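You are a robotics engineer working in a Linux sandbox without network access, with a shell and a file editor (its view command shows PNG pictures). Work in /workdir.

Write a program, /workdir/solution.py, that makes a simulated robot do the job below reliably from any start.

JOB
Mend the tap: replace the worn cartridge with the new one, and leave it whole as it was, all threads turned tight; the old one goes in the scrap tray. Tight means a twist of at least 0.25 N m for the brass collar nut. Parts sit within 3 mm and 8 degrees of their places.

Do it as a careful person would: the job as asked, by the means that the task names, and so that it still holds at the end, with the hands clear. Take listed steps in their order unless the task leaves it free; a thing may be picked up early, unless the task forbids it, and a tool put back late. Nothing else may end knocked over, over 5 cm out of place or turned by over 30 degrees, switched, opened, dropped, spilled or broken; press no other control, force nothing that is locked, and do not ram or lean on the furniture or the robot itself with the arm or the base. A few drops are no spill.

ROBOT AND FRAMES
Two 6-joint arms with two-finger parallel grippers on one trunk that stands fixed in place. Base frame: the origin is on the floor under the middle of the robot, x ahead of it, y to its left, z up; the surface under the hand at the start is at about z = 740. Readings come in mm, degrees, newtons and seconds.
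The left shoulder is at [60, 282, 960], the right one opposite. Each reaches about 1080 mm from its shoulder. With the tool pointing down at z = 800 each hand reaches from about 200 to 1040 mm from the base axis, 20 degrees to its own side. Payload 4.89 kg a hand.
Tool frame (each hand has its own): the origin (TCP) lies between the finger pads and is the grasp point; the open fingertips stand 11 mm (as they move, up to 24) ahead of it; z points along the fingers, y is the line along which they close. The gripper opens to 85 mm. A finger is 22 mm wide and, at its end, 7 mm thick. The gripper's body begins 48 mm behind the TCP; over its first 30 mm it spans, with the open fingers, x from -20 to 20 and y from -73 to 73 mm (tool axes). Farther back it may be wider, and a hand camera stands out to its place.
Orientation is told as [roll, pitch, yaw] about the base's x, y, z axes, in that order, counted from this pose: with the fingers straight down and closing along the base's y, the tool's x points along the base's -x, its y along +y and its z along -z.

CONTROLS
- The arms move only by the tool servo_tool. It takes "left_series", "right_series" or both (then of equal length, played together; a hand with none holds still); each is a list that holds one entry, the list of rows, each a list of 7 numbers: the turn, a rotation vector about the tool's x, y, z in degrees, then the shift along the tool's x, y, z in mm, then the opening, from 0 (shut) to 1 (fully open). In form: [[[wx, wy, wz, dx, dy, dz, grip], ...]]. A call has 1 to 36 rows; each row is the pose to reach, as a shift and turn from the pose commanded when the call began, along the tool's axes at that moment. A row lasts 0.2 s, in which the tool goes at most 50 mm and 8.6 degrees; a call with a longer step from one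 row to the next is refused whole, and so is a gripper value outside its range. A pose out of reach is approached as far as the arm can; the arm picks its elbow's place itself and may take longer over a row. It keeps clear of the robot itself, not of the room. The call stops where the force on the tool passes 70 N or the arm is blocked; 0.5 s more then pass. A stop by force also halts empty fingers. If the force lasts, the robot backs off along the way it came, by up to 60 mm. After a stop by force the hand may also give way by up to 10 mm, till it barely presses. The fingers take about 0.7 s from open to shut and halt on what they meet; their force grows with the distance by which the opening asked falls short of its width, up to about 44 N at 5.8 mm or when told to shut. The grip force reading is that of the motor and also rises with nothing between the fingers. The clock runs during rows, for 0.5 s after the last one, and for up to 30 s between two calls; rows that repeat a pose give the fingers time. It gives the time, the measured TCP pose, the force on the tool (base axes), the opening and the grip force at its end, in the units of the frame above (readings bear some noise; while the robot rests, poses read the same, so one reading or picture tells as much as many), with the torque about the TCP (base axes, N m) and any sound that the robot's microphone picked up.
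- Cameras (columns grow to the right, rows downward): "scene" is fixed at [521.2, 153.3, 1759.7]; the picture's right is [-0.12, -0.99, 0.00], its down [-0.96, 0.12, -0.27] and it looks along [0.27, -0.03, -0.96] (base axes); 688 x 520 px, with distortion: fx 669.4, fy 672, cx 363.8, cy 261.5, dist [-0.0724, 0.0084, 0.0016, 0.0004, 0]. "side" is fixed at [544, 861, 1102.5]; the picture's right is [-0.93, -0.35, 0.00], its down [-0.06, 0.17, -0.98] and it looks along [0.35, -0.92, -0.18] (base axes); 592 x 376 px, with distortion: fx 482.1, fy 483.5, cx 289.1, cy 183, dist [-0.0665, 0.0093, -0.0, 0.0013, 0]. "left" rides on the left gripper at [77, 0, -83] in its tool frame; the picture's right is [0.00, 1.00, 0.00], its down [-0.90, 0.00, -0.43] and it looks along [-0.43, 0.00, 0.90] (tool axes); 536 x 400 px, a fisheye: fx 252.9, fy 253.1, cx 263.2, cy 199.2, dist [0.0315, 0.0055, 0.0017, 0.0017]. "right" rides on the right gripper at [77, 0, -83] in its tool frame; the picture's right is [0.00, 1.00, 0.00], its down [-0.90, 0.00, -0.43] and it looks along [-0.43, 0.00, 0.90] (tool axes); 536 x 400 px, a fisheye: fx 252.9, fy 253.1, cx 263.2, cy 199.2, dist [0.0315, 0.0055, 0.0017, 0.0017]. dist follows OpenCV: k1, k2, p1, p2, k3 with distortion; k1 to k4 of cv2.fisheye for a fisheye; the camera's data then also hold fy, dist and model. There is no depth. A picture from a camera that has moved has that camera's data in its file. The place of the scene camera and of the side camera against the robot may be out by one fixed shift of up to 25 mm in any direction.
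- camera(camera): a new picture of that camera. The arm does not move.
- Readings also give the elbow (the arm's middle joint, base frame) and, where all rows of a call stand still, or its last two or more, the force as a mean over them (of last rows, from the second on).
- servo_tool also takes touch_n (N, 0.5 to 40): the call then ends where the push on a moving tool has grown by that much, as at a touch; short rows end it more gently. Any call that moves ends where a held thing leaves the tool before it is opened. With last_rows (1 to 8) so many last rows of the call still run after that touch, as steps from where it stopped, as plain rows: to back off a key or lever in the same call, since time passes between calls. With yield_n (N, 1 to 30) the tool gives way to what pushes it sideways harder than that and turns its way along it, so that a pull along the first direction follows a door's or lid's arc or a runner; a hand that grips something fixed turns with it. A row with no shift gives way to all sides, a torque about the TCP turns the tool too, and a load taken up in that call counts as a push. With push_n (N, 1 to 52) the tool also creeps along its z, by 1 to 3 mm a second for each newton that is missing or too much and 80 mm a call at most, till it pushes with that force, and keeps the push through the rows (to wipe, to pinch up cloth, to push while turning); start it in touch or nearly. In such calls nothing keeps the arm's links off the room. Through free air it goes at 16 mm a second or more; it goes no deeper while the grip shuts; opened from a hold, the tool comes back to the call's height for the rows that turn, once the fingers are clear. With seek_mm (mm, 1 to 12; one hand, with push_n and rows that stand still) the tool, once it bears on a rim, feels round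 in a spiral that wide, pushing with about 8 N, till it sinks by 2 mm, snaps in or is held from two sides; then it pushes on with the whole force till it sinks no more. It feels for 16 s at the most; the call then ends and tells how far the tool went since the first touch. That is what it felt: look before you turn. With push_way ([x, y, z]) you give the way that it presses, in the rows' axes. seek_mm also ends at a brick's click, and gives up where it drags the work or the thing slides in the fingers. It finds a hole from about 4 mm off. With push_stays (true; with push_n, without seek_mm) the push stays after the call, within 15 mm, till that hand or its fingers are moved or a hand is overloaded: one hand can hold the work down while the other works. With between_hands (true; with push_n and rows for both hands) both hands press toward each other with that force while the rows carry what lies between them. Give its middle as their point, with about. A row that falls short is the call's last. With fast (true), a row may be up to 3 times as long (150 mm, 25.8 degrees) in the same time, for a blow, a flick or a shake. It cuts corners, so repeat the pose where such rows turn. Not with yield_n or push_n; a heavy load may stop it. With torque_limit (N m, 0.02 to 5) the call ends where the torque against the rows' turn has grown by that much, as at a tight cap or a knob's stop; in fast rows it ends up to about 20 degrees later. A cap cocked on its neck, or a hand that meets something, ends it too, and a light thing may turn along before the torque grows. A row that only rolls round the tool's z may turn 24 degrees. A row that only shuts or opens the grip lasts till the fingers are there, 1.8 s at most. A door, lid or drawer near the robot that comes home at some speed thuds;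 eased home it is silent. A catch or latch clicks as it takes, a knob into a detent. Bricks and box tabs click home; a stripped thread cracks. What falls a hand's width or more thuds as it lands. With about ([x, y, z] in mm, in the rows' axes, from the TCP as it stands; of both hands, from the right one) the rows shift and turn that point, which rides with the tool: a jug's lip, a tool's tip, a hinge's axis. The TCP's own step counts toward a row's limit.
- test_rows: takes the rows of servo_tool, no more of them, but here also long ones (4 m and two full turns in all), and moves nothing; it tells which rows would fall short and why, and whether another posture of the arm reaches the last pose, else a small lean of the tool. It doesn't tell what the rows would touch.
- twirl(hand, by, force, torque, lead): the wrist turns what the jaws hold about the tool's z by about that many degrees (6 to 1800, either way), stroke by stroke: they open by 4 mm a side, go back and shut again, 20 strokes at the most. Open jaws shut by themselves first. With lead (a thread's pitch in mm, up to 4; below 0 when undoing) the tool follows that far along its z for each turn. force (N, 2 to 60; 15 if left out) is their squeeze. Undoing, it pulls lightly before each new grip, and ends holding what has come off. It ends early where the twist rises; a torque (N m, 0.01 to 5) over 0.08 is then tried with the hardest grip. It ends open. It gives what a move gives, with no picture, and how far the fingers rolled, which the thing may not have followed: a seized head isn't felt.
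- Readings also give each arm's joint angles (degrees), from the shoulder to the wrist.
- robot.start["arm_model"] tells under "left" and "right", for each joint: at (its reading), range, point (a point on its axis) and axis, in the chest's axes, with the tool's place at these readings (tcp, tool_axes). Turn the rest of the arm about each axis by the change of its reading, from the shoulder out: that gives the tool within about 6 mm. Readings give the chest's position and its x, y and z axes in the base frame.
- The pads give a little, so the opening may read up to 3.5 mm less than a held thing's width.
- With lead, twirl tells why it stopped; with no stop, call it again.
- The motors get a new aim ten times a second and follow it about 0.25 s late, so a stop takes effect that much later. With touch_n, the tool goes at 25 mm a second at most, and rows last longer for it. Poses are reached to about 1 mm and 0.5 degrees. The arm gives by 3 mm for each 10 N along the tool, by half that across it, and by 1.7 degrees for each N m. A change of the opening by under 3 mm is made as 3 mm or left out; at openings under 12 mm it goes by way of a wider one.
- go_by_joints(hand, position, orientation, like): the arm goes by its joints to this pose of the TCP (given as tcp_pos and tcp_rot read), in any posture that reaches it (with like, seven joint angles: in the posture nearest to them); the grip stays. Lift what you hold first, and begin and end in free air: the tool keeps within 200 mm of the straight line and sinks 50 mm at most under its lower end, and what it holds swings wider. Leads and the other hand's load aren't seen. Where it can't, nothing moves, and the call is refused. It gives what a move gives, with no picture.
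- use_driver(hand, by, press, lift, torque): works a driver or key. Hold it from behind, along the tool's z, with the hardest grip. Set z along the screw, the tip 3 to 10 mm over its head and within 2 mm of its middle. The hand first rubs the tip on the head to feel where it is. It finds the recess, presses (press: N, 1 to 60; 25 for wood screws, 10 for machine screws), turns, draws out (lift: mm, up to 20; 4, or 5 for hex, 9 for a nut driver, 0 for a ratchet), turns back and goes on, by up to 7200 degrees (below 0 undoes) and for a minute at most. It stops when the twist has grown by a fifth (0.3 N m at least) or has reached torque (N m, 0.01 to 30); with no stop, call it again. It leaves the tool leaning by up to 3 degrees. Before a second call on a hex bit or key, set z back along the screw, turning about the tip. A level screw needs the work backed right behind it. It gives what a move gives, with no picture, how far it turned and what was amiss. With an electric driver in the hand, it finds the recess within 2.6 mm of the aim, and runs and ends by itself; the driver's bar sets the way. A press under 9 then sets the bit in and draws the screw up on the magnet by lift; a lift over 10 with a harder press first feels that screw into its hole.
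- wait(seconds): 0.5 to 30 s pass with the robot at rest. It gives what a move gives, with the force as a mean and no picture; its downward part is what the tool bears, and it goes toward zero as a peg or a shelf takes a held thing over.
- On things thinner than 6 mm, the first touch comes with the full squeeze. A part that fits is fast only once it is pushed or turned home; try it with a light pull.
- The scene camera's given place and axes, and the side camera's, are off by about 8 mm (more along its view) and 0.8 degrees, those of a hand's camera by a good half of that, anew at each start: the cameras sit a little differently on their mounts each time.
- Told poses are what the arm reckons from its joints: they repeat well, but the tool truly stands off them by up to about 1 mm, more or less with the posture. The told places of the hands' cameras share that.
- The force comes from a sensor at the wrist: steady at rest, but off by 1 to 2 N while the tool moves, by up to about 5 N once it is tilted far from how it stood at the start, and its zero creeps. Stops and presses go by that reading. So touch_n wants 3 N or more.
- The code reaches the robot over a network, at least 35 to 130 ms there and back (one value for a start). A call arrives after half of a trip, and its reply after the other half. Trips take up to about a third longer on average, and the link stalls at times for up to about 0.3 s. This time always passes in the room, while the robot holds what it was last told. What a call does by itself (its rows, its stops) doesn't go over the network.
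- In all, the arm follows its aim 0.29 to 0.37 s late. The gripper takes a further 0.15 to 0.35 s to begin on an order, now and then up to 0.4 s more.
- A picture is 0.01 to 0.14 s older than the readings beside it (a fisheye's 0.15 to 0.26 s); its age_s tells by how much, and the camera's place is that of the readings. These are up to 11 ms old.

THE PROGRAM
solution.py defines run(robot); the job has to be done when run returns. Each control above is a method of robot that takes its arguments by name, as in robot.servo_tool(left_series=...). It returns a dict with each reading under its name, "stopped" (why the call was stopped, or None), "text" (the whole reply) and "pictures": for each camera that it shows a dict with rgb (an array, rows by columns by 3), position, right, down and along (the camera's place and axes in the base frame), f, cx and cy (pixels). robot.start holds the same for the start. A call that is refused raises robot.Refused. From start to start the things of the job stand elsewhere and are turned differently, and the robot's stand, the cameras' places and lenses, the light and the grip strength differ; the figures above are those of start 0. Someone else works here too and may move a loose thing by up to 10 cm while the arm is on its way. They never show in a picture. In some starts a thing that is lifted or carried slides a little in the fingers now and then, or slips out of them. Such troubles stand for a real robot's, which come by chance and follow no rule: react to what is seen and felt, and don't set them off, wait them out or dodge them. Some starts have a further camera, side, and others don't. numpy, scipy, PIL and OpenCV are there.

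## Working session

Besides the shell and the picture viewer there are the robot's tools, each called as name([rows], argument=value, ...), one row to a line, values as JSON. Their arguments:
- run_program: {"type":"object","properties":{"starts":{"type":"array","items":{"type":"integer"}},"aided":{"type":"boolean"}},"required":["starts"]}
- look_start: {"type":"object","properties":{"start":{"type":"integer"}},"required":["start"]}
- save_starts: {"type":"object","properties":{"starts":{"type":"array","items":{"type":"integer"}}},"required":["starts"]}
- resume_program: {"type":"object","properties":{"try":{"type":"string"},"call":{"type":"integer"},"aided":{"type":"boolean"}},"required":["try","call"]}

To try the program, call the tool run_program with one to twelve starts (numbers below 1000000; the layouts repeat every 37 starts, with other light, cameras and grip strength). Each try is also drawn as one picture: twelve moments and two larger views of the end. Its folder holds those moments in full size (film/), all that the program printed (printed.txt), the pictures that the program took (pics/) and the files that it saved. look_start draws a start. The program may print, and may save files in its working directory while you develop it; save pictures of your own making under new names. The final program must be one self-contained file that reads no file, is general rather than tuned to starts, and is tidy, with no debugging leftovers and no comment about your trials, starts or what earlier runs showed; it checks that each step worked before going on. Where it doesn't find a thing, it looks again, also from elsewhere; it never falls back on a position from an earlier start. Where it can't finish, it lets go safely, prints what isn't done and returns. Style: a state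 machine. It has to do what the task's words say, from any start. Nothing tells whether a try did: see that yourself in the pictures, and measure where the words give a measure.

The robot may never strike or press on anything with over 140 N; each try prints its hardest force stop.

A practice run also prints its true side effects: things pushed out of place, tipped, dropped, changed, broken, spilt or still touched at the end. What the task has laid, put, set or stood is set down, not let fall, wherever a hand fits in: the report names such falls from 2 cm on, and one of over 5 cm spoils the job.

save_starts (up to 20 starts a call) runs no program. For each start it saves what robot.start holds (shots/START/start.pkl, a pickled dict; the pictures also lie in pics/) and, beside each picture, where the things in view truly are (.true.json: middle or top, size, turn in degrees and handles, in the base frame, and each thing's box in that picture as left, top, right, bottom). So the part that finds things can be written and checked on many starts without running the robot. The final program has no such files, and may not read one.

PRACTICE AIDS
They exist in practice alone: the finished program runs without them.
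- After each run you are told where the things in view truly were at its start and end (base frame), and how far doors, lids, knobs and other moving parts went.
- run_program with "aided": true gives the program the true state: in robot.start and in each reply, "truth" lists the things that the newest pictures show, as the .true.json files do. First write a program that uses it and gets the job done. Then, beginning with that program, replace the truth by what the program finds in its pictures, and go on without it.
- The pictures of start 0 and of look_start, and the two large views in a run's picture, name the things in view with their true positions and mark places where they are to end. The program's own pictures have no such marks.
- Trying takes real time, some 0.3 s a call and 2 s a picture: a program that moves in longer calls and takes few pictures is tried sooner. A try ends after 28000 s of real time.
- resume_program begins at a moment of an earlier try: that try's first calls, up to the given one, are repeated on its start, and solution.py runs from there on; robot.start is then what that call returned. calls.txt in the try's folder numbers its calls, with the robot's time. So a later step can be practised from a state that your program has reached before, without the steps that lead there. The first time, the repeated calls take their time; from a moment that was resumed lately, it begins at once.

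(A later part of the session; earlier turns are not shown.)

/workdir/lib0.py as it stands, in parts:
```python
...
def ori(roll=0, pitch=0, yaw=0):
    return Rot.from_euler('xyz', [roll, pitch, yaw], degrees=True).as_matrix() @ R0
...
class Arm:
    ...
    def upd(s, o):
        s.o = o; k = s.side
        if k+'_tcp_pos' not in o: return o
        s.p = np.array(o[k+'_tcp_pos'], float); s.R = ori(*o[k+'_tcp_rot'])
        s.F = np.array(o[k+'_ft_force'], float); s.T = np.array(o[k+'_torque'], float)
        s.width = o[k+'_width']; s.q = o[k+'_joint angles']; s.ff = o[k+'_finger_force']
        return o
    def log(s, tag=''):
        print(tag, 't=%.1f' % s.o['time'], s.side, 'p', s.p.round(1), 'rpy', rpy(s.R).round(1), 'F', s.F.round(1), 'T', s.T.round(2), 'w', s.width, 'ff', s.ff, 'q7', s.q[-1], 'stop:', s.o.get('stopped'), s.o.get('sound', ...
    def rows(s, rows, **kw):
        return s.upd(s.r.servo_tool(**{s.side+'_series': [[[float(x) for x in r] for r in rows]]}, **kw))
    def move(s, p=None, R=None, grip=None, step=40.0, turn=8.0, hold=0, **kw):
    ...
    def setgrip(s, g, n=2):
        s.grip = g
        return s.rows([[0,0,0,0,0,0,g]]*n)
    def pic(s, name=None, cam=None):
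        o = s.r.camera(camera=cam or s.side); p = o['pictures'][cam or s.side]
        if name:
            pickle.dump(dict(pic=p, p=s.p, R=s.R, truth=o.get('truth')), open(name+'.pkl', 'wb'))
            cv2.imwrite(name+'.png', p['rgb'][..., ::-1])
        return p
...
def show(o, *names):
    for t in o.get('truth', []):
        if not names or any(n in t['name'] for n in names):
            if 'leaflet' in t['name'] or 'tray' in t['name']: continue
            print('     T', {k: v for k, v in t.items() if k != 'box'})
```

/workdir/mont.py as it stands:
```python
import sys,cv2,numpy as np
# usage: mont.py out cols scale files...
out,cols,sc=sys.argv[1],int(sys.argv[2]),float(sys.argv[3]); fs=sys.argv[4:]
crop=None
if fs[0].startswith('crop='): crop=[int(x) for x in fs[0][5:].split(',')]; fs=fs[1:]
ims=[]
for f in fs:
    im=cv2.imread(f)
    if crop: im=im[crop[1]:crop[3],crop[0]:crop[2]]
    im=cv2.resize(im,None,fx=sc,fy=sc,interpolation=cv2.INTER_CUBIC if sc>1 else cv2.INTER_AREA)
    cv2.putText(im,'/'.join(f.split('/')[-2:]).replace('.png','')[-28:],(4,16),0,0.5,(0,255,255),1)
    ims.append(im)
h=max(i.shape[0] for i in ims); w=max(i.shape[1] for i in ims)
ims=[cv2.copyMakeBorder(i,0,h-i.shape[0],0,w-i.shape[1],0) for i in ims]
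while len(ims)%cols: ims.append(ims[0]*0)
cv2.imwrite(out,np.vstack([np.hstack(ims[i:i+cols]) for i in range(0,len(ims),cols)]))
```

```bash
cd /workdir; R=$(ls -d runs/*|tail -1); head -c 3000 $R/printed.txt; python3 mont.py tmp/a.png 3 2 crop=130,100,400,380 $R/a[0-5].png
```

```text
 t=4.2 left p [840.7 199.1 885.1] rpy [ 0.1 -0.2  7. ] F [-0.2  0.   0.2] T [-0.01 -0.02  0.01] w 64.4 ff 0.1 q7 13.3 stop: None 
grip t=6.5 left p [840.6 199.3 885.6] rpy [ 0.  -0.2  7. ] F [ 0.2 -0.8 -0.1] T [ 0.24 -0.01  0.  ] w 44.1 ff 43.0 q7 13.2 stop: None 
pull t=7.9 left p [840.6 199.3 885.6] rpy [ 0.  -0.1  7. ] F [ 0.4  0.1 -4.8] T [-0.12 -0.02  0.06] w 44.1 ff 43.8 q7 13.3 stop: None 
pull t=9.1 left p [840.6 199.6 885.7] rpy [-0.2  0.   7. ] F [ 0.4 -2.7 -8.6] T [-0.18  0.    0.02] w 44.1 ff 42.7 q7 13.2 stop: None 
pull t=10.4 left p [840.6 199.6 885.8] rpy [-0.3  0.   7. ] F [ -0.2   3.5 -11.4] T [-0.57  0.03  0.19] w 44.1 ff 43.2 q7 13.2 stop: None 
pull t=11.7 left p [841.2 199.5 893.5] rpy [-0.4 -0.1  7. ] F [-0.9  0.1 -0.6] T [-0.01 -0.01  0.  ] w 44.1 ff 43.3 q7 13.1 stop: None 
pull t=12.9 left p [841.1 199.4 894.5] rpy [-0.4 -0.1  7. ] F [-0.4 -0.3 -1.4] T [ 0.03 -0.06  0.01] w 44.1 ff 43.5 q7 13.1 stop: None 
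pull t=14.2 left p [841.1 199.5 896.7] rpy [-0.4 -0.1  7. ] F [-0.1  0.2 -1.3] T [-0.04 -0.02 -0.01] w 44.1 ff 43.1 q7 13.1 stop: None 
pull t=15.5 left p [841.1 199.5 898.7] rpy [-0.4 -0.1  7. ] F [ 0.1  0.  -1.4] T [-0.01 -0.01 -0.01] w 44.1 ff 43.5 q7 13.1 stop: None 
pull t=16.8 left p [841.3 199.4 900.9] rpy [-0.4 -0.1  7. ] F [ 0.1 -0.1 -1.7] T [ 0.   -0.02  0.  ] w 44.1 ff 43.5 q7 13.1 stop: None 
     T {'name': 'new cartridge', 'centre': [776.0, 62.0, 775.0], 'size': [35.0, 38.0, 70.0], 'yaw': 113.0, 'tilt': 0, 'foot_top_z': [740.0, 810.0]}
     T {'name': 'chrome dome cover', 'centre': [840.0, 199.0, 844.0], 'size': [54.0, 54.0, 32.0], 'yaw': -83.0, 'tilt': 0, 'foot_top_z': [828.0, 860.0]}
     T {'name': 'chrome tap lever', 'centre': [809.0, 195.0, 890.0], 'size': [44.0, 107.0, 29.0], 'yaw': -83.0, 'tilt': 0, 'foot_top_z': [876.0, 905.0]}
 t=17.7 left p [839.6 199.4 925.4] rpy [ 0.1 -0.2  7. ] F [ 0.2 -0.3 -1. ] T [ 0.04  0.   -0.01] w 44.1 ff 42.9 q7 13.3 stop: None 
down t=23.5 left p [700.7 380.4 765.2] rpy [0. 0. 7.] F [0.3 0.  0.1] T [ 0.02 -0.03  0.03] w 44.1 ff 43.4 q7 -1.6 stop: stopped in row 9 (left hand): the force on the tool changed by as much as was asked; the commanded pose now lies on the row's line, as far along as the tool got 
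     T {'name': 'new cartridge', 'centre': [776.0, 62.0, 775.0], 'size': [35.0, 38.0, 70.0], 'yaw': 113.0, 'tilt': 0, 'foot_top_z': [740.0, 810.0]}
     T {'name': 'red stop ring', 'centre': [840.0, 199.0, 849.0], 'size': [34.0, 34.0, 8.0], 'yaw': -83.0, 'tilt': 0, 'foot_top_z': [845.0, 853.0]}
     T {'name': 'chrome dome cover', 'centre': [840.0, 199.0, 844.0], 'size': [54.0, 54.0, 32.0], 'yaw': -83.0, 'tilt': 0, 'foot_top_z': [828.0, 860.0]}
     T {'name': 'chrome tap lever', 'centre': [668.0, 376.0, 754.0], 'size': [44.0, 107.0, 29.0], 'yaw': -84.0, 'tilt': 0, 'foot_top_z': [740.0, 769.0]}
     T {'name': 'worn cartridge', 'centre': [838.0, 199.0, 841.0], 'size': [35.0, 38.0, 70.0], 'yaw': -83.0, 'tilt': 0, 'foot_top_z': [806.0, 876.0]}
grip dome t=33.3 left p [
```

View /workdir/tmp/a.png

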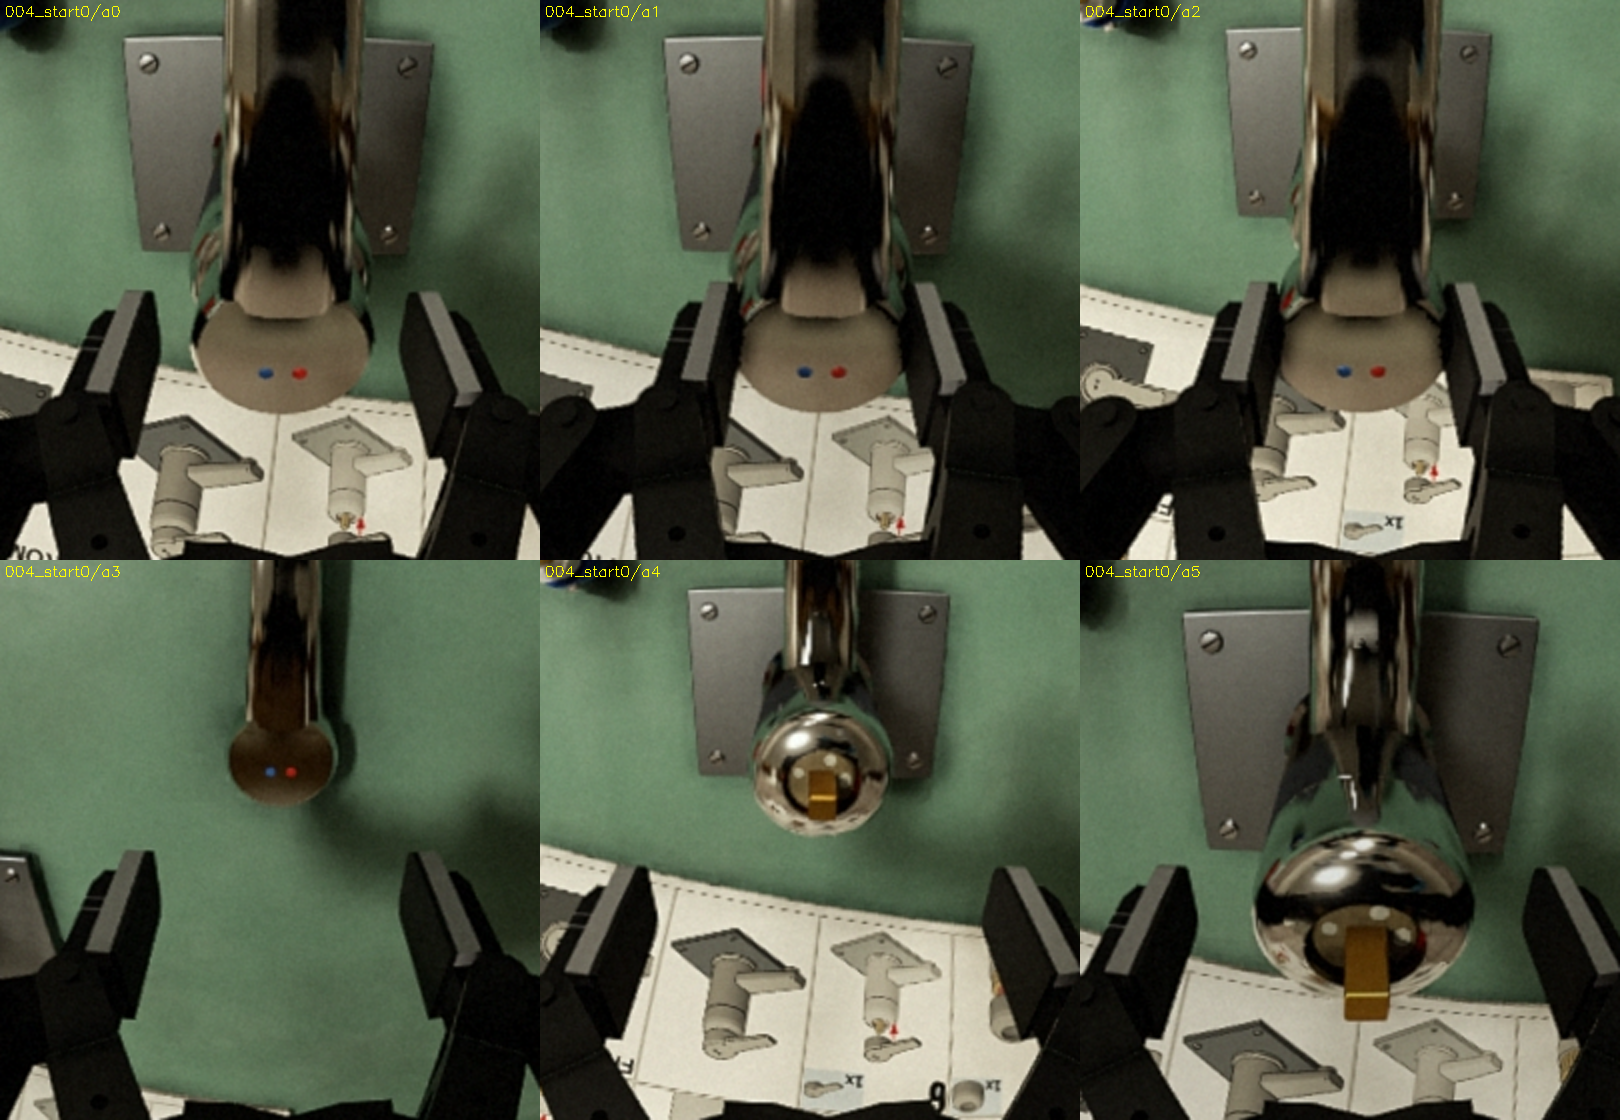

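```bash
cd /workdir; cat > exp3.py <<'EOF'
def run(robot):
    st = robot.start
    L = Arm(robot, 'left', st)
    tx,ty=840,199.2; R=ori(0,0,7)
    L.move([tx,ty,915],R); L.log(); L.pic('a0')
    L.move([780,380,915],R); L.move([780,380,780],R); L.move([780,380,755],R,touch_n=4,step=3); L.log('down')
    L.setgrip(0.85); L.move([780,380,830],R); L.pic('a1')
    L.move([780,380,915],R); L.move([tx,ty,915],R,grip=0.65,hold=1); L.pic('a2')
    L.move([tx,ty,869],R,hold=1); L.pic('a3'); L.setgrip(0); L.log('grip ring')
    for i in range(6):
        L.rows([[0,0,0,0,0,-1.5,0]]*3); L.log('pull')
        if abs(L.F[2])>25: break
    show(robot.camera(camera='scene'),'ring','nut')
    L.move([tx,ty,915],R); L.log(); L.pic('a4')
    L.move([860,380,915],R); L.move([860,380,780],R); L.move([860,380,755],R,touch_n=4,step=3); L.log('down')
    L.setgrip(0.65); L.move([860,380,830],R); L.pic('a5')
    L.move([860,380,915],R); L.move([tx,ty,915],R,grip=0.8,hold=1); L.pic('a6')
    L.move([tx,ty,852],R,hold=1); L.pic('a7'); L.setgrip(0); L.log('grip nut')
    o=L.upd(robot.twirl(hand='left',by=-1440,force=40,lead=-1.5)); L.log('twirl'); print([ (k,v) for k,v in o.items() if not k.startswith(('left_','right_','chest','text','truth'))])
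    print(o['text'][-700:])
    L.pic('a8')
    show(robot.camera(camera='scene'),'nut','worn')
EOF
cat lib0.py exp3.py > solution.py
```

```text
(no output)
```

resume_program(try="004_start0", call=36, aided=true)

```text
start 0: the program ran to its end; ended at 152 s after 38 calls; force stops 0; side effects: none; picture: runs/005_start0/film.png
truly, at the start (base frame, mm): new cartridge middle [776.0, 62.0, 775.0], turned 113.0 degrees; chrome dome cover middle [840.0, 199.0, 844.0], turned -83.0 degrees; chrome tap lever middle [808.0, 195.0, 875.0], turned -83.0 degrees; scrap tray inside top [860.0, -129.0, 744.0], turned -95.0 degrees
truly, at the end (base frame, mm): new cartridge middle [776.0, 62.0, 775.0], turned 113.0 degrees; red stop ring middle [858.0, 383.0, 744.0], turned -83.0 degrees; brass collar nut middle [840.0, 199.0, 840.0], turned 56.0 degrees; chrome dome cover middle [780.0, 380.0, 756.0], turned -83.0 degrees; chrome tap lever middle [668.0, 376.0, 754.0], turned -84.0 degrees; worn cartridge middle [838.0, 199.0, 841.0], turned -83.0 degrees; scrap tray inside top [860.0, -129.0, 744.0], turned -95.0 degrees; tap leaflet middle [1091.0, 214.0, 873.0], turned -96.0 degrees; scrap tray middle [860.0, -129.0, 751.0], turned -95.0 degrees
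None 
pull t=61.4 left p [839.8 199.1 874.7] rpy [ 0.  -0.1  7. ] F [ 0.5 -0.3 -0.4] T [ 0.04  0.09 -0.01] w 33.6 ff 44.2 q7 13.3 stop: None 
pull t=62.6 left p [839.7 198.8 875.7] rpy [ 0.  -0.1  7. ] F [ 0.   0.2 -0.7] T [-0.04  0.   -0.02] w 33.6 ff 43.7 q7 13.3 stop: None 
pull t=63.9 left p [839.8 198.7 877.7] rpy [ 0.  -0.1  7. ] F [-0.1 -0.1 -0.7] T [ 0.01  0.   -0.01] w 33.6 ff 43.9 q7 13.3 stop: None 
     T {'name': 'red stop ring', 'centre': [840.0, 199.0, 858.0], 'size': [34.0, 34.0, 8.0], 'yaw': -83.0, 'tilt': 0, 'foot_top_z': [854.0, 863.0]}
     T {'name': 'brass collar nut', 'centre': [840.0, 199.0, 837.0], 'size': [48.0, 48.0, 17.0], 'yaw': -83.0, 'tilt': 0, 'foot_top_z': [828.0, 845.0]}
 t=64.9 left p [839.3 199.5 914.6] rpy [0. 0. 7.] F [ 0.3  0.6 -0.3] T [-0.07  0.04  0.01] w 33.6 ff 43.8 q7 13.3 stop: None 
down t=69.8 left p [860.5 380.3 772.2] rpy [0. 0. 7.] F [0.2 0.2 1. ] T [-0.04  0.04  0.02] w 0.0 ff 36.1 q7 0.2 stop: stopped in row 6 (left hand): the force on the tool changed by as much as was asked; the commanded pose now lies on the row's line, as far along as the tool got 
grip nut t=79.7 left p [839.6 199.4 852.4] rpy [0.2 0.3 7. ] F [-0.5  0.3 -0.2] T [-0.14 -0.26  0.01] w 48.4 ff 44.0 q7 13.3 stop: None 
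twirl t=151.4 left p [839.9 199.4 856.2] rpy [ -0.5   0.5 146.6] F [-0.3  0.2  0. ] T [-0.04 -0.04  0.01] w 71.6 ff 0.2 q7 152.9 stop: None 
[('stopped', None), ('time', 151.4), ('fingers rolled', -860.0), ('strokes', 6), ('pictures', {})]
5, 0.5, 146.6]
left_ft_force: [-0.3, 0.2, 0.0]
left_mean force: [0.01, 0.25, -0.04]
left_torque: [-0.04, -0.04, 0.01]
left_width: 71.6
left_finger_force: 0.2
left_joint angles: [6.3, 50.5, 0.0, 59.4, 110.6, 90.2, 152.9]
left_elbow: [385.0, 377.0, 1230.0]
right_tcp_pos: [544.4, -135.0, 1079.2]
right_tcp_rot: [0.0, 0.0, 0.0]
right_ft_force: [0.6, 0.3, 0.4]
right_mean force: [0.13, -0.04, 0.43]
right_torque: [-0.04, 0.1, 0.0]
right_width: 85.3
right_finger_force: 0.1
right_joint angles: [16.7, 7.9, 0.0, 90.9, 98.8, 90.0, 16.7]
right_elbow: [113.9, -397.1, 1381.0]
chest position: [-0.1, -0.1, 960.0]
chest axes: [[1.0, 0.0, 0.0], [0.0, 1.0, 0.0], [0.0, 0.0, 1.0]]
fingers rolled: -860.0
strokes: 6
     T {'name': 'brass collar nut', 'centre': [840.0, 199.0, 840.0], 'size': [48.0, 48.0, 17.0], 'yaw': 56.0, 'tilt': 0, 'foot_top_z': [832.0, 849.0]}
     T {'name': 'worn cartridge', 'centre': [838.0, 199.0, 841.0], 'size': [35.0, 38.0, 70.0], 'yaw': -83.0, 'tilt': 0, 'foot_top_z': [806.0, 876.0]}
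```

```bash
cd /workdir; R=$(ls -d runs/*|tail -1); head -c 1800 $R/printed.txt; python3 mont.py tmp/a.png 3 2 crop=150,130,380,360 $R/a[0-8].png; tail -3 $R/calls.txt
```

```text
 t=42.0 left p [840.2 199.3 914.6] rpy [-0.3  0.3  7. ] F [ 0.1  0.4 -0.4] T [-0.07  0.    0.  ] w 53.9 ff 43.4 q7 13.2 stop: None 
down t=47.4 left p [780.3 379.9 765. ] rpy [0. 0. 7.] F [-0.3 -0.2  1. ] T [ 0.   -0.01  0.02] w 53.9 ff 43.3 q7 -0.5 stop: stopped in row 8 (left hand): the force on the tool changed by as much as was asked; the commanded pose now lies on the row's line, as far along as the tool got 
grip ring t=56.3 left p [839.8 199.  868.4] rpy [0. 0. 7.] F [-0.1  0.3  0.1] T [-0.05 -0.01  0.01] w 33.6 ff 43.8 q7 13.3 stop: None 
pull t=57.6 left p [839.9 199.  869.6] rpy [ 0.  -0.1  7. ] F [-0.2 -0.3  0.3] T [ 0.04 -0.03  0.  ] w 33.6 ff 43.6 q7 13.3 stop: None 
pull t=58.8 left p [839.9 198.9 871.8] rpy [ 0.  -0.1  7. ] F [ 0.1  0.  -0.2] T [0.   0.03 0.  ] w 33.6 ff 43.7 q7 13.3 stop: None 
pull t=60.1 left p [839.7 198.8 872.6] rpy [ 0.  -0.1  7. ] F [ 0.1  0.  -0.1] T [-0.02  0.03  0.  ] w 33.6 ff 43.6 q7 13.3 stop: None 
pull t=61.4 left p [839.8 199.1 874.7] rpy [ 0.  -0.1  7. ] F [ 0.5 -0.3 -0.4] T [ 0.04  0.09 -0.01] w 33.6 ff 44.2 q7 13.3 stop: None 
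pull t=62.6 left p [839.7 198.8 875.7] rpy [ 0.  -0.1  7. ] F [ 0.   0.2 -0.7] T [-0.04  0.   -0.02] w 33.6 ff 43.7 q7 13.3 stop: None 
pull t=63.9 left p [839.8 198.7 877.7] rpy [ 0.  -0.1  7. ] F [-0.1 -0.1 -0.7] T [ 0.01  0.   -0.01] w 33.6 ff 43.9 q7 13.3 stop: None 
     T {'name': 'red stop ring', 'centre': [840.0, 199.0, 858.0], 'size': [34.0, 34.0, 8.0], 'yaw': -83.0, 'tilt': 0, 'foot_top_z': [854.0, 863.0]}
     T {'name': 'brass collar nut', 'centre': [840.0, 199.0, 837.0], 'size': [48.0, 48.0, 17.0], 'yaw': -83.0, 'tilt': 0, 'foot_top_z': [828.0, 845.0]}
 t=64.9 left p [839.3 199.5 914.6] rpy [0. 0. 7.] F [ 0.3  0.6 -0.3] T [-0.07  0.04  0.01] w 33.6 ff 43.8 q7 13.3 stop: None 
down t=672 151.4 s twirl
73 151.5 s camera
74 151.5 s camera
```

View /workdir/tmp/a.png

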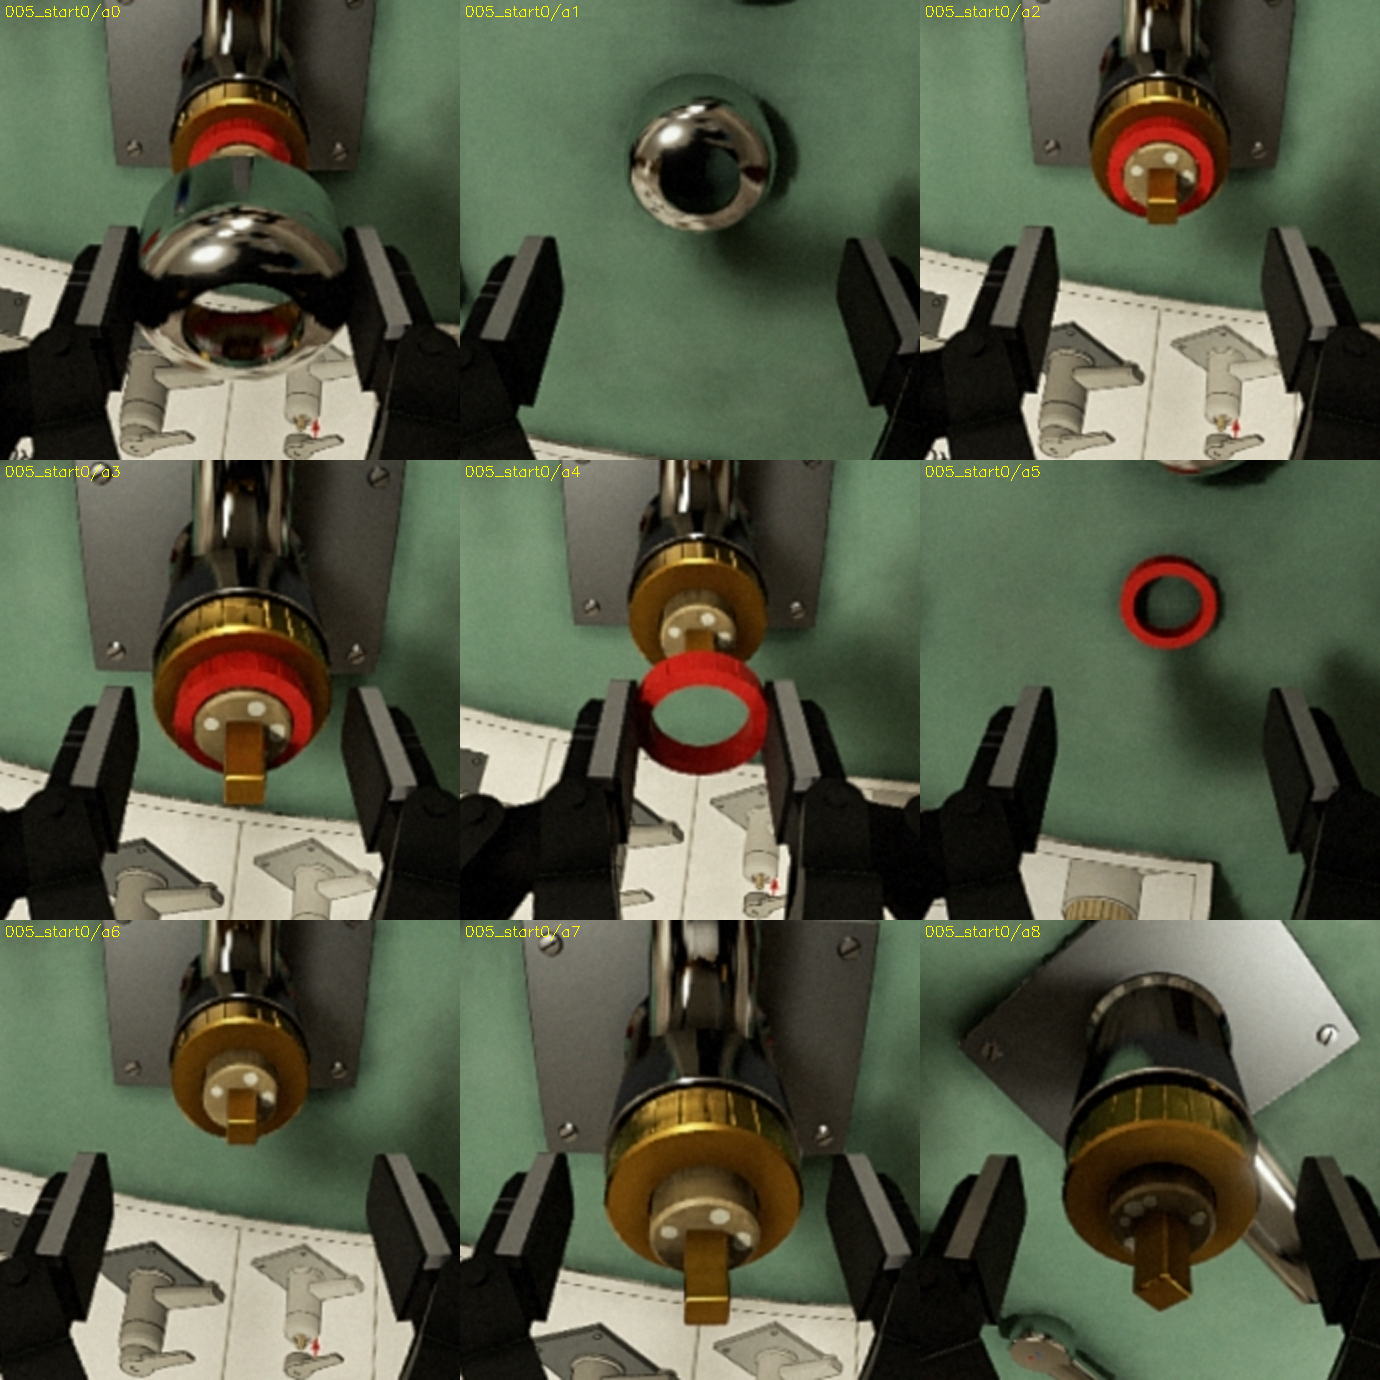

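```bash
cd /workdir; sed -n 44,66p runs/005_start0/calls.txt | tr '\n' ';'; cat > exp4.py <<'EOF'
def run(robot):
    st = robot.start
    L = Arm(robot, 'left', st)
    tx,ty=840,199.2; R=ori(0,0,7)
    L.log()
    L.move([860,380,915],R); L.log(); L.pic('a0'); L.move([860,380,780],R); L.log();  L.pic('a1')
    for i in range(4):
        L.upd(robot.wait(seconds=2)); L.log()
    L.pic('a2')
    L.move([860,380,755],R,touch_n=4,step=3); L.log('down'); L.pic('a3')
    print(L.o['text'][-300:])
EOF
cat lib0.py exp4.py > solution.py
```

```text
44 50.0 s camera;45 51.3 s servo_tool;46 53.2 s servo_tool;47 53.3 s camera;48 54.5 s servo_tool;49 54.6 s camera;50 56.3 s servo_tool;51 57.6 s servo_tool;52 58.8 s servo_tool;53 60.1 s servo_tool;54 61.4 s servo_tool;55 62.6 s servo_tool;56 63.9 s servo_tool;57 64.0 s camera;58 64.9 s servo_tool;59 65.0 s camera;60 66.6 s servo_tool;61 68.1 s servo_tool;62 69.8 s servo_tool;63 71.7 s servo_tool;64 72.7 s servo_tool;65 72.8 s camera;66 74.1 s servo_tool;
```

resume_program(try="005_start0", call=59, aided=true)

```text
start 0: the program ran to its end; ended at 81 s after 11 calls; force stops 0; side effects: mixer stop is still touched; picture: runs/006_start0/film.png
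truly, at the start (base frame, mm): new cartridge middle [776.0, 62.0, 775.0], turned 113.0 degrees; chrome dome cover middle [840.0, 199.0, 844.0], turned -83.0 degrees; chrome tap lever middle [808.0, 195.0, 875.0], turned -83.0 degrees; scrap tray inside top [860.0, -129.0, 744.0], turned -95.0 degrees
truly, at the end (base frame, mm): new cartridge middle [776.0, 62.0, 775.0], turned 113.0 degrees; red stop ring middle [860.0, 379.0, 744.0], turned -83.0 degrees; brass collar nut middle [840.0, 199.0, 837.0], turned -83.0 degrees; chrome dome cover middle [780.0, 380.0, 756.0], turned -83.0 degrees; chrome tap lever middle [668.0, 376.0, 754.0], turned -84.0 degrees; worn cartridge middle [838.0, 199.0, 841.0], turned -83.0 degrees; scrap tray inside top [860.0, -129.0, 744.0], turned -95.0 degrees; tap leaflet middle [1091.0, 214.0, 873.0], turned -96.0 degrees; tape measure middle [1110.0, 653.0, 773.0], turned -98.0 degrees
 t=65.0 left p [839.5 199.5 915. ] rpy [0. 0. 7.] F [0.2 0.  0. ] T [0.   0.04 0.01] w 33.6 ff 44.2 q7 13.3 stop: None 
 t=66.7 left p [860.1 380.1 914.3] rpy [0. 0. 7.] F [ 0.4 -0.8  0.2] T [0.1  0.07 0.01] w 33.6 ff 43.7 q7 0.2 stop: None 
 t=68.2 left p [860.1 379.9 780. ] rpy [ 0.  -0.1  7. ] F [0.2 0.1 0.5] T [-0.03  0.04  0.  ] w 33.6 ff 43.7 q7 0.2 stop: None 
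 t=70.9 left p [860.1 379.9 780.3] rpy [0. 0. 7.] F [ 0.4 -0.1  0.2] T [0.01 0.07 0.  ] w 33.6 ff 43.9 q7 0.2 stop: None 
 t=73.5 left p [860.1 379.9 780.3] rpy [0. 0. 7.] F [0.3 0.1 0.2] T [-0.04  0.06 -0.01] w 33.6 ff 43.2 q7 0.2 stop: None 
 t=76.0 left p [860.1 380.  780.3] rpy [0. 0. 7.] F [0.1 0.  0.6] T [-0.02  0.02  0.  ] w 33.6 ff 43.7 q7 0.2 stop: None 
 t=78.6 left p [860.1 379.9 780.3] rpy [0. 0. 7.] F [ 0.4 -0.1  0.1] T [ 0.    0.06 -0.01] w 33.6 ff 43.7 q7 0.2 stop: None 
down t=81.0 left p [860.1 379.9 763.7] rpy [0. 0. 7.] F [-0.2  0.2  1.2] T [-0.05 -0.01  0.01] w 33.6 ff 43.8 q7 0.2 stop: stopped in row 8 (left hand): the force on the tool changed by as much as was asked; the commanded pose now lies on the row's line, as far along as the tool got 
 about the tool's z of: [170.0, -170.0]
chest position: [-0.1, -0.1, 960.0]
chest axes: [[1.0, 0.0, 0.0], [0.0, 1.0, 0.0], [0.0, 0.0, 1.0]]
stopped in row 8 (left hand): the force on the tool changed by as much as was asked; the commanded pose now lies on the row's line, as far along as the tool got
```

```bash
cd /workdir; cat >> lib0.py <<'EOF'
def extra(o):
    print('    ', [ (k,v) for k,v in o.items() if not k.startswith(('left_','right_','chest','text','truth','pictures'))], [l for l in o['text'].split('\n') if l.split(':')[0] not in o])
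EOF
cat > exp5.py <<'EOF'
def run(robot):
    st = robot.start
    L = Arm(robot, 'left', st)
    tx,ty=840,199.2; R=ori(0,0,7)
    for i in range(3):
        o=L.upd(robot.twirl(hand='left',by=-1440,force=40,lead=-1.5)); L.log('twirl'); extra(o)
        show(robot.camera(camera='left'),'nut')
        if L.width<50: break
    L.grip=0
    L.pic('a0')
    L.move([tx,ty,915]); L.log(); L.move([tx,ty,915],R); L.pic('a1')
    show(robot.camera(camera='left'),'nut')
    L.move([780,460,915],R); L.move([780,460,780],R); L.move([780,460,755],R,touch_n=4,step=3); L.log('down')
    L.setgrip(0.85); L.move([780,460,830],R); L.pic('a2')
    L.move([780,460,915],R); L.move([tx,ty,915],R,grip=0.65,hold=1); L.pic('a3')
    L.move([tx,ty,868],R,hold=1); L.pic('a4'); L.setgrip(0); L.log('grip cart')
    for i in range(6):
        L.rows([[0,0,0,0,0,-1.5,0]]*3); L.log('pull')
        if abs(L.F[2])>25: break
    L.move([tx,ty,920],R); L.log(); L.pic('a5')
    show(robot.camera(camera='left'),'worn')
    L.move([700,460,920],R); L.move([700,460,820],R); L.move([700,460,790],R,touch_n=4,step=3); L.log('down')
    L.setgrip(1); L.move([700,460,850],R); L.pic('a6')
    L.move([700,460,920],R); L.move([tx,ty,920],R); L.move([tx,ty,865],R,hold=1); L.pic('a7'); L.move([tx+60,ty,865],R,hold=1); L.pic('a8')
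EOF
cat lib0.py exp5.py > solution.py
```

```text
(no output)
```

resume_program(try="005_start0", call=74, aided=true)

```text
start 0: the program ran to its end; ended at 178 s after 44 calls; force stops 0; side effects: none; picture: runs/007_start0/film.png
truly, at the start (base frame, mm): new cartridge middle [776.0, 62.0, 775.0], turned 113.0 degrees; chrome dome cover middle [840.0, 199.0, 844.0], turned -83.0 degrees; chrome tap lever middle [808.0, 195.0, 875.0], turned -83.0 degrees; scrap tray inside top [860.0, -129.0, 744.0], turned -95.0 degrees
truly, at the end (base frame, mm): new cartridge middle [776.0, 62.0, 775.0], turned 113.0 degrees; red stop ring middle [860.0, 380.0, 744.0], turned -83.0 degrees; brass collar nut middle [840.0, 199.0, 837.0], turned -83.0 degrees; chrome dome cover middle [780.0, 380.0, 756.0], turned -83.0 degrees; chrome tap lever middle [668.0, 376.0, 754.0], turned -84.0 degrees; worn cartridge middle [838.0, 199.0, 841.0], turned -83.0 degrees; scrap tray inside top [860.0, -129.0, 744.0], turned -95.0 degrees; tap leaflet middle [1091.0, 214.0, 873.0], turned -96.0 degrees; scrap tray middle [860.0, -129.0, 751.0], turned -95.0 degrees
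.7 839.8] rpy [-0.2 -0.4  9.8] F [-0.1  0.   0. ] T [0.   0.   0.02] w 67.3 ff 0.1 q7 16.1 stop: it turns too hard, or the strokes slip, at about 3.44 N m 
     [('stopped', 'it turns too hard, or the strokes slip, at about 3.44 N m'), ('time', 135.2), ('fingers rolled', -1.0), ('strokes', 2)] []
     T {'name': 'brass collar nut', 'centre': [840.0, 199.0, 837.0], 'size': [48.0, 48.0, 17.0], 'yaw': -83.0, 'tilt': 0, 'foot_top_z': [828.0, 845.0]}
 t=137.0 left p [840.  198.5 915.7] rpy [-0.3 -0.6  9.8] F [ 0.6  0.3 -0.2] T [-0.06  0.1   0.  ] w 0.0 ff 34.6 q7 16.1 stop: None 
     T {'name': 'brass collar nut', 'centre': [840.0, 199.0, 837.0], 'size': [48.0, 48.0, 17.0], 'yaw': -83.0, 'tilt': 0, 'foot_top_z': [828.0, 845.0]}
down t=143.9 left p [779.4 459.6 763.8] rpy [-0.2  0.1  7.2] F [-0.4  0.3  0.1] T [-0.08 -0.01  0.02] w 0.0 ff 34.8 q7 -6.8 stop: stopped in row 8 (left hand): the force on the tool changed by as much as was asked; the commanded pose now lies on the row's line, as far along as the tool got 
grip cart t=153.8 left p [840.1 199.5 868.8] rpy [-0.1  0.1  6.8] F [0.7 0.4 2.4] T [0.16 0.1  0.05] w 24.9 ff 43.5 q7 13.1 stop: None 
pull t=155.1 left p [840.1 199.5 868.8] rpy [-0.1  0.2  6.8] F [ 0.6  0.3 -2.5] T [-0.03  0.04 -0.05] w 24.9 ff 43.8 q7 13.1 stop: None 
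pull t=156.3 left p [840.1 199.5 868.8] rpy [-0.1  0.2  6.8] F [ 0.3  0.1 -5.5] T [-0.12  0.11  0.05] w 24.9 ff 43.6 q7 13.1 stop: None 
pull t=157.6 left p [840.1 199.5 868.8] rpy [-0.1  0.2  6.8] F [ -0.2  -0.2 -11. ] T [ 0.06  0.04 -0.04] w 24.9 ff 44.1 q7 13.1 stop: None 
pull t=158.9 left p [840.2 199.5 868.8] rpy [-0.1  0.2  6.8] F [ -0.8   0.  -15.1] T [-0.14 -0.11  0.02] w 24.9 ff 44.0 q7 13.1 stop: None 
pull t=160.1 left p [840.2 199.5 868.8] rpy [-0.1  0.3  6.8] F [ -0.6  -0.3 -19.9] T [0.02 0.24 0.03] w 24.9 ff 43.4 q7 13.1 stop: None 
pull t=161.4 left p [840.2 199.5 868.8] rpy [-0.1  0.3  6.8] F [ -1.2  -0.6 -23.5] T [0.05 0.13 0.04] w 24.9 ff 43.6 q7 13.1 stop: None 
 t=162.6 left p [840.8 199.2 931.4] rpy [ 0.1 -0.5  7.2] F [0.5 0.4 1. ] T [-0.06  0.08  0.  ] w 0.0 ff 34.9 q7 13.6 stop: stopped in row 2 (left hand): the held thing left the tool; the commanded pose is now the measured one 
     T {'name': 'worn cartridge', 'centre': [838.0, 199.0, 841.0], 'size': [35.0, 38.0, 70.0], 'yaw': -83.0, 'tilt': 0, 'foot_top_z': [806.0, 876.0]}
down t=169.0 left p [700.3 459.7 790.5] rpy [ 0.  -0.1  7.2] F [ 0.5 -0.6  0.6] T [0.08 0.06 0.01] w 0.0 ff 35.4 q7 -8.4 stop: None
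```

```bash
cd /workdir; R=$(ls -d runs/*|tail -1); head -c 1500 $R/printed.txt; python3 mont.py tmp/a.png 3 2 crop=150,100,380,360 $R/a[0-8].png; tail -3 $R/calls.txt
```

```text
twirl t=108.5 left p [839.9 199.2 842.5] rpy [ 0.2 -0.1  7.7] F [ 0.1 -0.1 -0.1] T [0.   0.02 0.01] w 66.7 ff 0.0 q7 14.0 stop: it turns too hard, or the strokes slip, at about 3.00 N m 
     [('stopped', 'it turns too hard, or the strokes slip, at about 3.00 N m'), ('time', 108.5), ('fingers rolled', -1.0), ('strokes', 2)] []
     T {'name': 'brass collar nut', 'centre': [840.0, 199.0, 837.0], 'size': [48.0, 48.0, 17.0], 'yaw': -83.0, 'tilt': 0, 'foot_top_z': [828.0, 845.0]}
twirl t=121.8 left p [840.2 199.4 841.3] rpy [-0.  -0.3  9.7] F [0.6 0.1 0. ] T [-0.01  0.09  0.01] w 66.4 ff 0.0 q7 16.0 stop: it turns too hard, or the strokes slip, at about 3.50 N m 
     [('stopped', 'it turns too hard, or the strokes slip, at about 3.50 N m'), ('time', 121.8), ('fingers rolled', -1.0), ('strokes', 2)] []
     T {'name': 'brass collar nut', 'centre': [840.0, 199.0, 837.0], 'size': [48.0, 48.0, 17.0], 'yaw': -83.0, 'tilt': 0, 'foot_top_z': [828.0, 845.0]}
twirl t=135.2 left p [840.2 199.7 839.8] rpy [-0.2 -0.4  9.8] F [-0.1  0.   0. ] T [0.   0.   0.02] w 67.3 ff 0.1 q7 16.1 stop: it turns too hard, or the strokes slip, at about 3.44 N m 
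     [('stopped', 'it turns too hard, or the strokes slip, at about 3.44 N m'), ('time', 135.2), ('fingers rolled', -1.0), ('strokes', 2)] []
     T {'name': 'brass collar nut', 'centre': [840.0, 199.0, 837.0], 'size': [48.0, 48.0, 17.0], 'yaw': -83.0, 'tilt': 0, 'foot_top_z': [828.0, 845.0]}
 t=137.0 left p [840.  198.5 915.7] rpy [-0.3 -0.6  9.8] 116 176.9 s camera
117 178.2 s servo_tool
118 178.3 s camera
```

View /workdir/tmp/a.png

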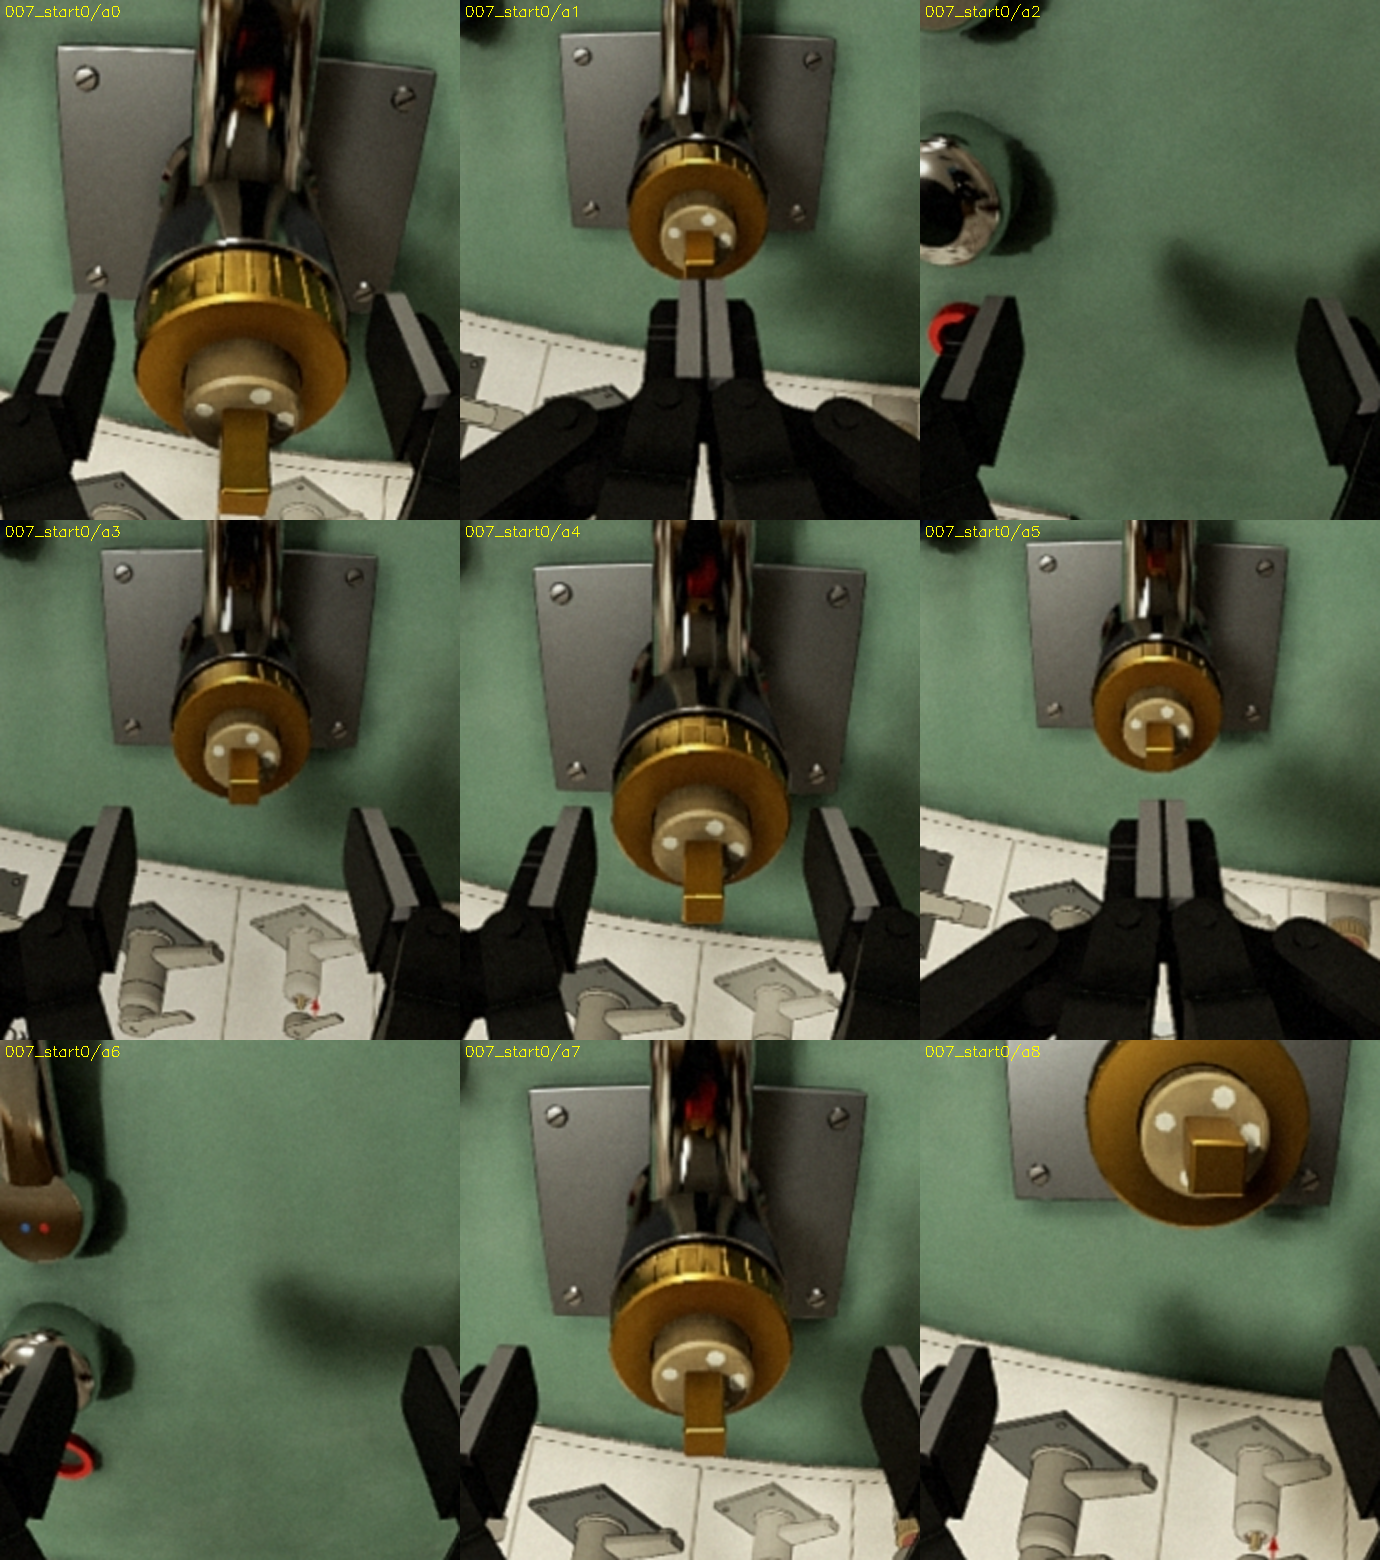

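```bash
cd /workdir; cat > exp6.py <<'EOF'
def run(robot):
    st = robot.start
    L = Arm(robot, 'left', st)
    tx,ty=840,199.3; R=ori(0,0,7)
    def take(z,g,name):
        L.move([L.p[0],L.p[1],920],R); L.move([tx,ty,920],R,grip=g); L.move([tx,ty,z],R,hold=2); L.setgrip(0); L.log('grip '+name)
    def pull():
        L.rows([[0,0,0,0,0,-2*i,0] for i in range(1,9)]); L.log('pulled')
        L.move([tx,ty,920]); L.move([tx,ty,920],R)
    def lay(x,y,z,g):
        L.move([x,y,920],R); L.move([x,y,z+12],R); L.move([x,y,z-8],R,touch_n=4,step=3); L.log('down'); extra(L.o)
        L.setgrip(g); L.move([x,y,z+65],R)
    take(886,.75,'lever'); pull(); lay(700,380,765,.75)
    take(852,.9,'dome'); pull(); lay(780,380,765,.85)
    take(868.5,.65,'ring'); pull(); lay(860,380,764,.65)
    take(852,.8,'nut')
    for i in range(3):
        o=L.upd(robot.twirl(hand='left',by=-1440,force=40,lead=-1.5)); L.log('twirl'); extra(o)
        show(robot.camera(camera='left'),'nut')
        if L.width<50: break
    L.grip=0
    L.pic('a0')
    L.move([tx,ty,915]); L.log(); L.move([tx,ty,915],R); L.pic('a1')
    show(robot.camera(camera='left'),'nut')
    lay(780,490,764,.85); L.pic('a2')
    L.move([780,490,915],R); L.move([tx,ty,915],R,grip=0.65,hold=1); L.pic('a3')
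    L.move([tx,ty,868],R,hold=1); L.pic('a4'); L.setgrip(0); L.log('grip cart')
    for i in range(6):
        L.rows([[0,0,0,0,0,-1.5,0]]*3); L.log('pull')
        if abs(L.F[2])>25: break
    L.move([tx,ty,920],R); L.log(); L.pic('a5')
    show(robot.camera(camera='left'),'worn')
    lay(700,490,802,1); L.pic('a6')
    L.move([700,490,920],R); L.move([tx,ty,920],R); L.move([tx,ty,865],R,hold=1); L.pic('a7'); L.move([tx+50,ty,875],R,hold=1); L.pic('a8')
EOF
cat lib0.py exp6.py > solution.py
```

```text
(no output)
```

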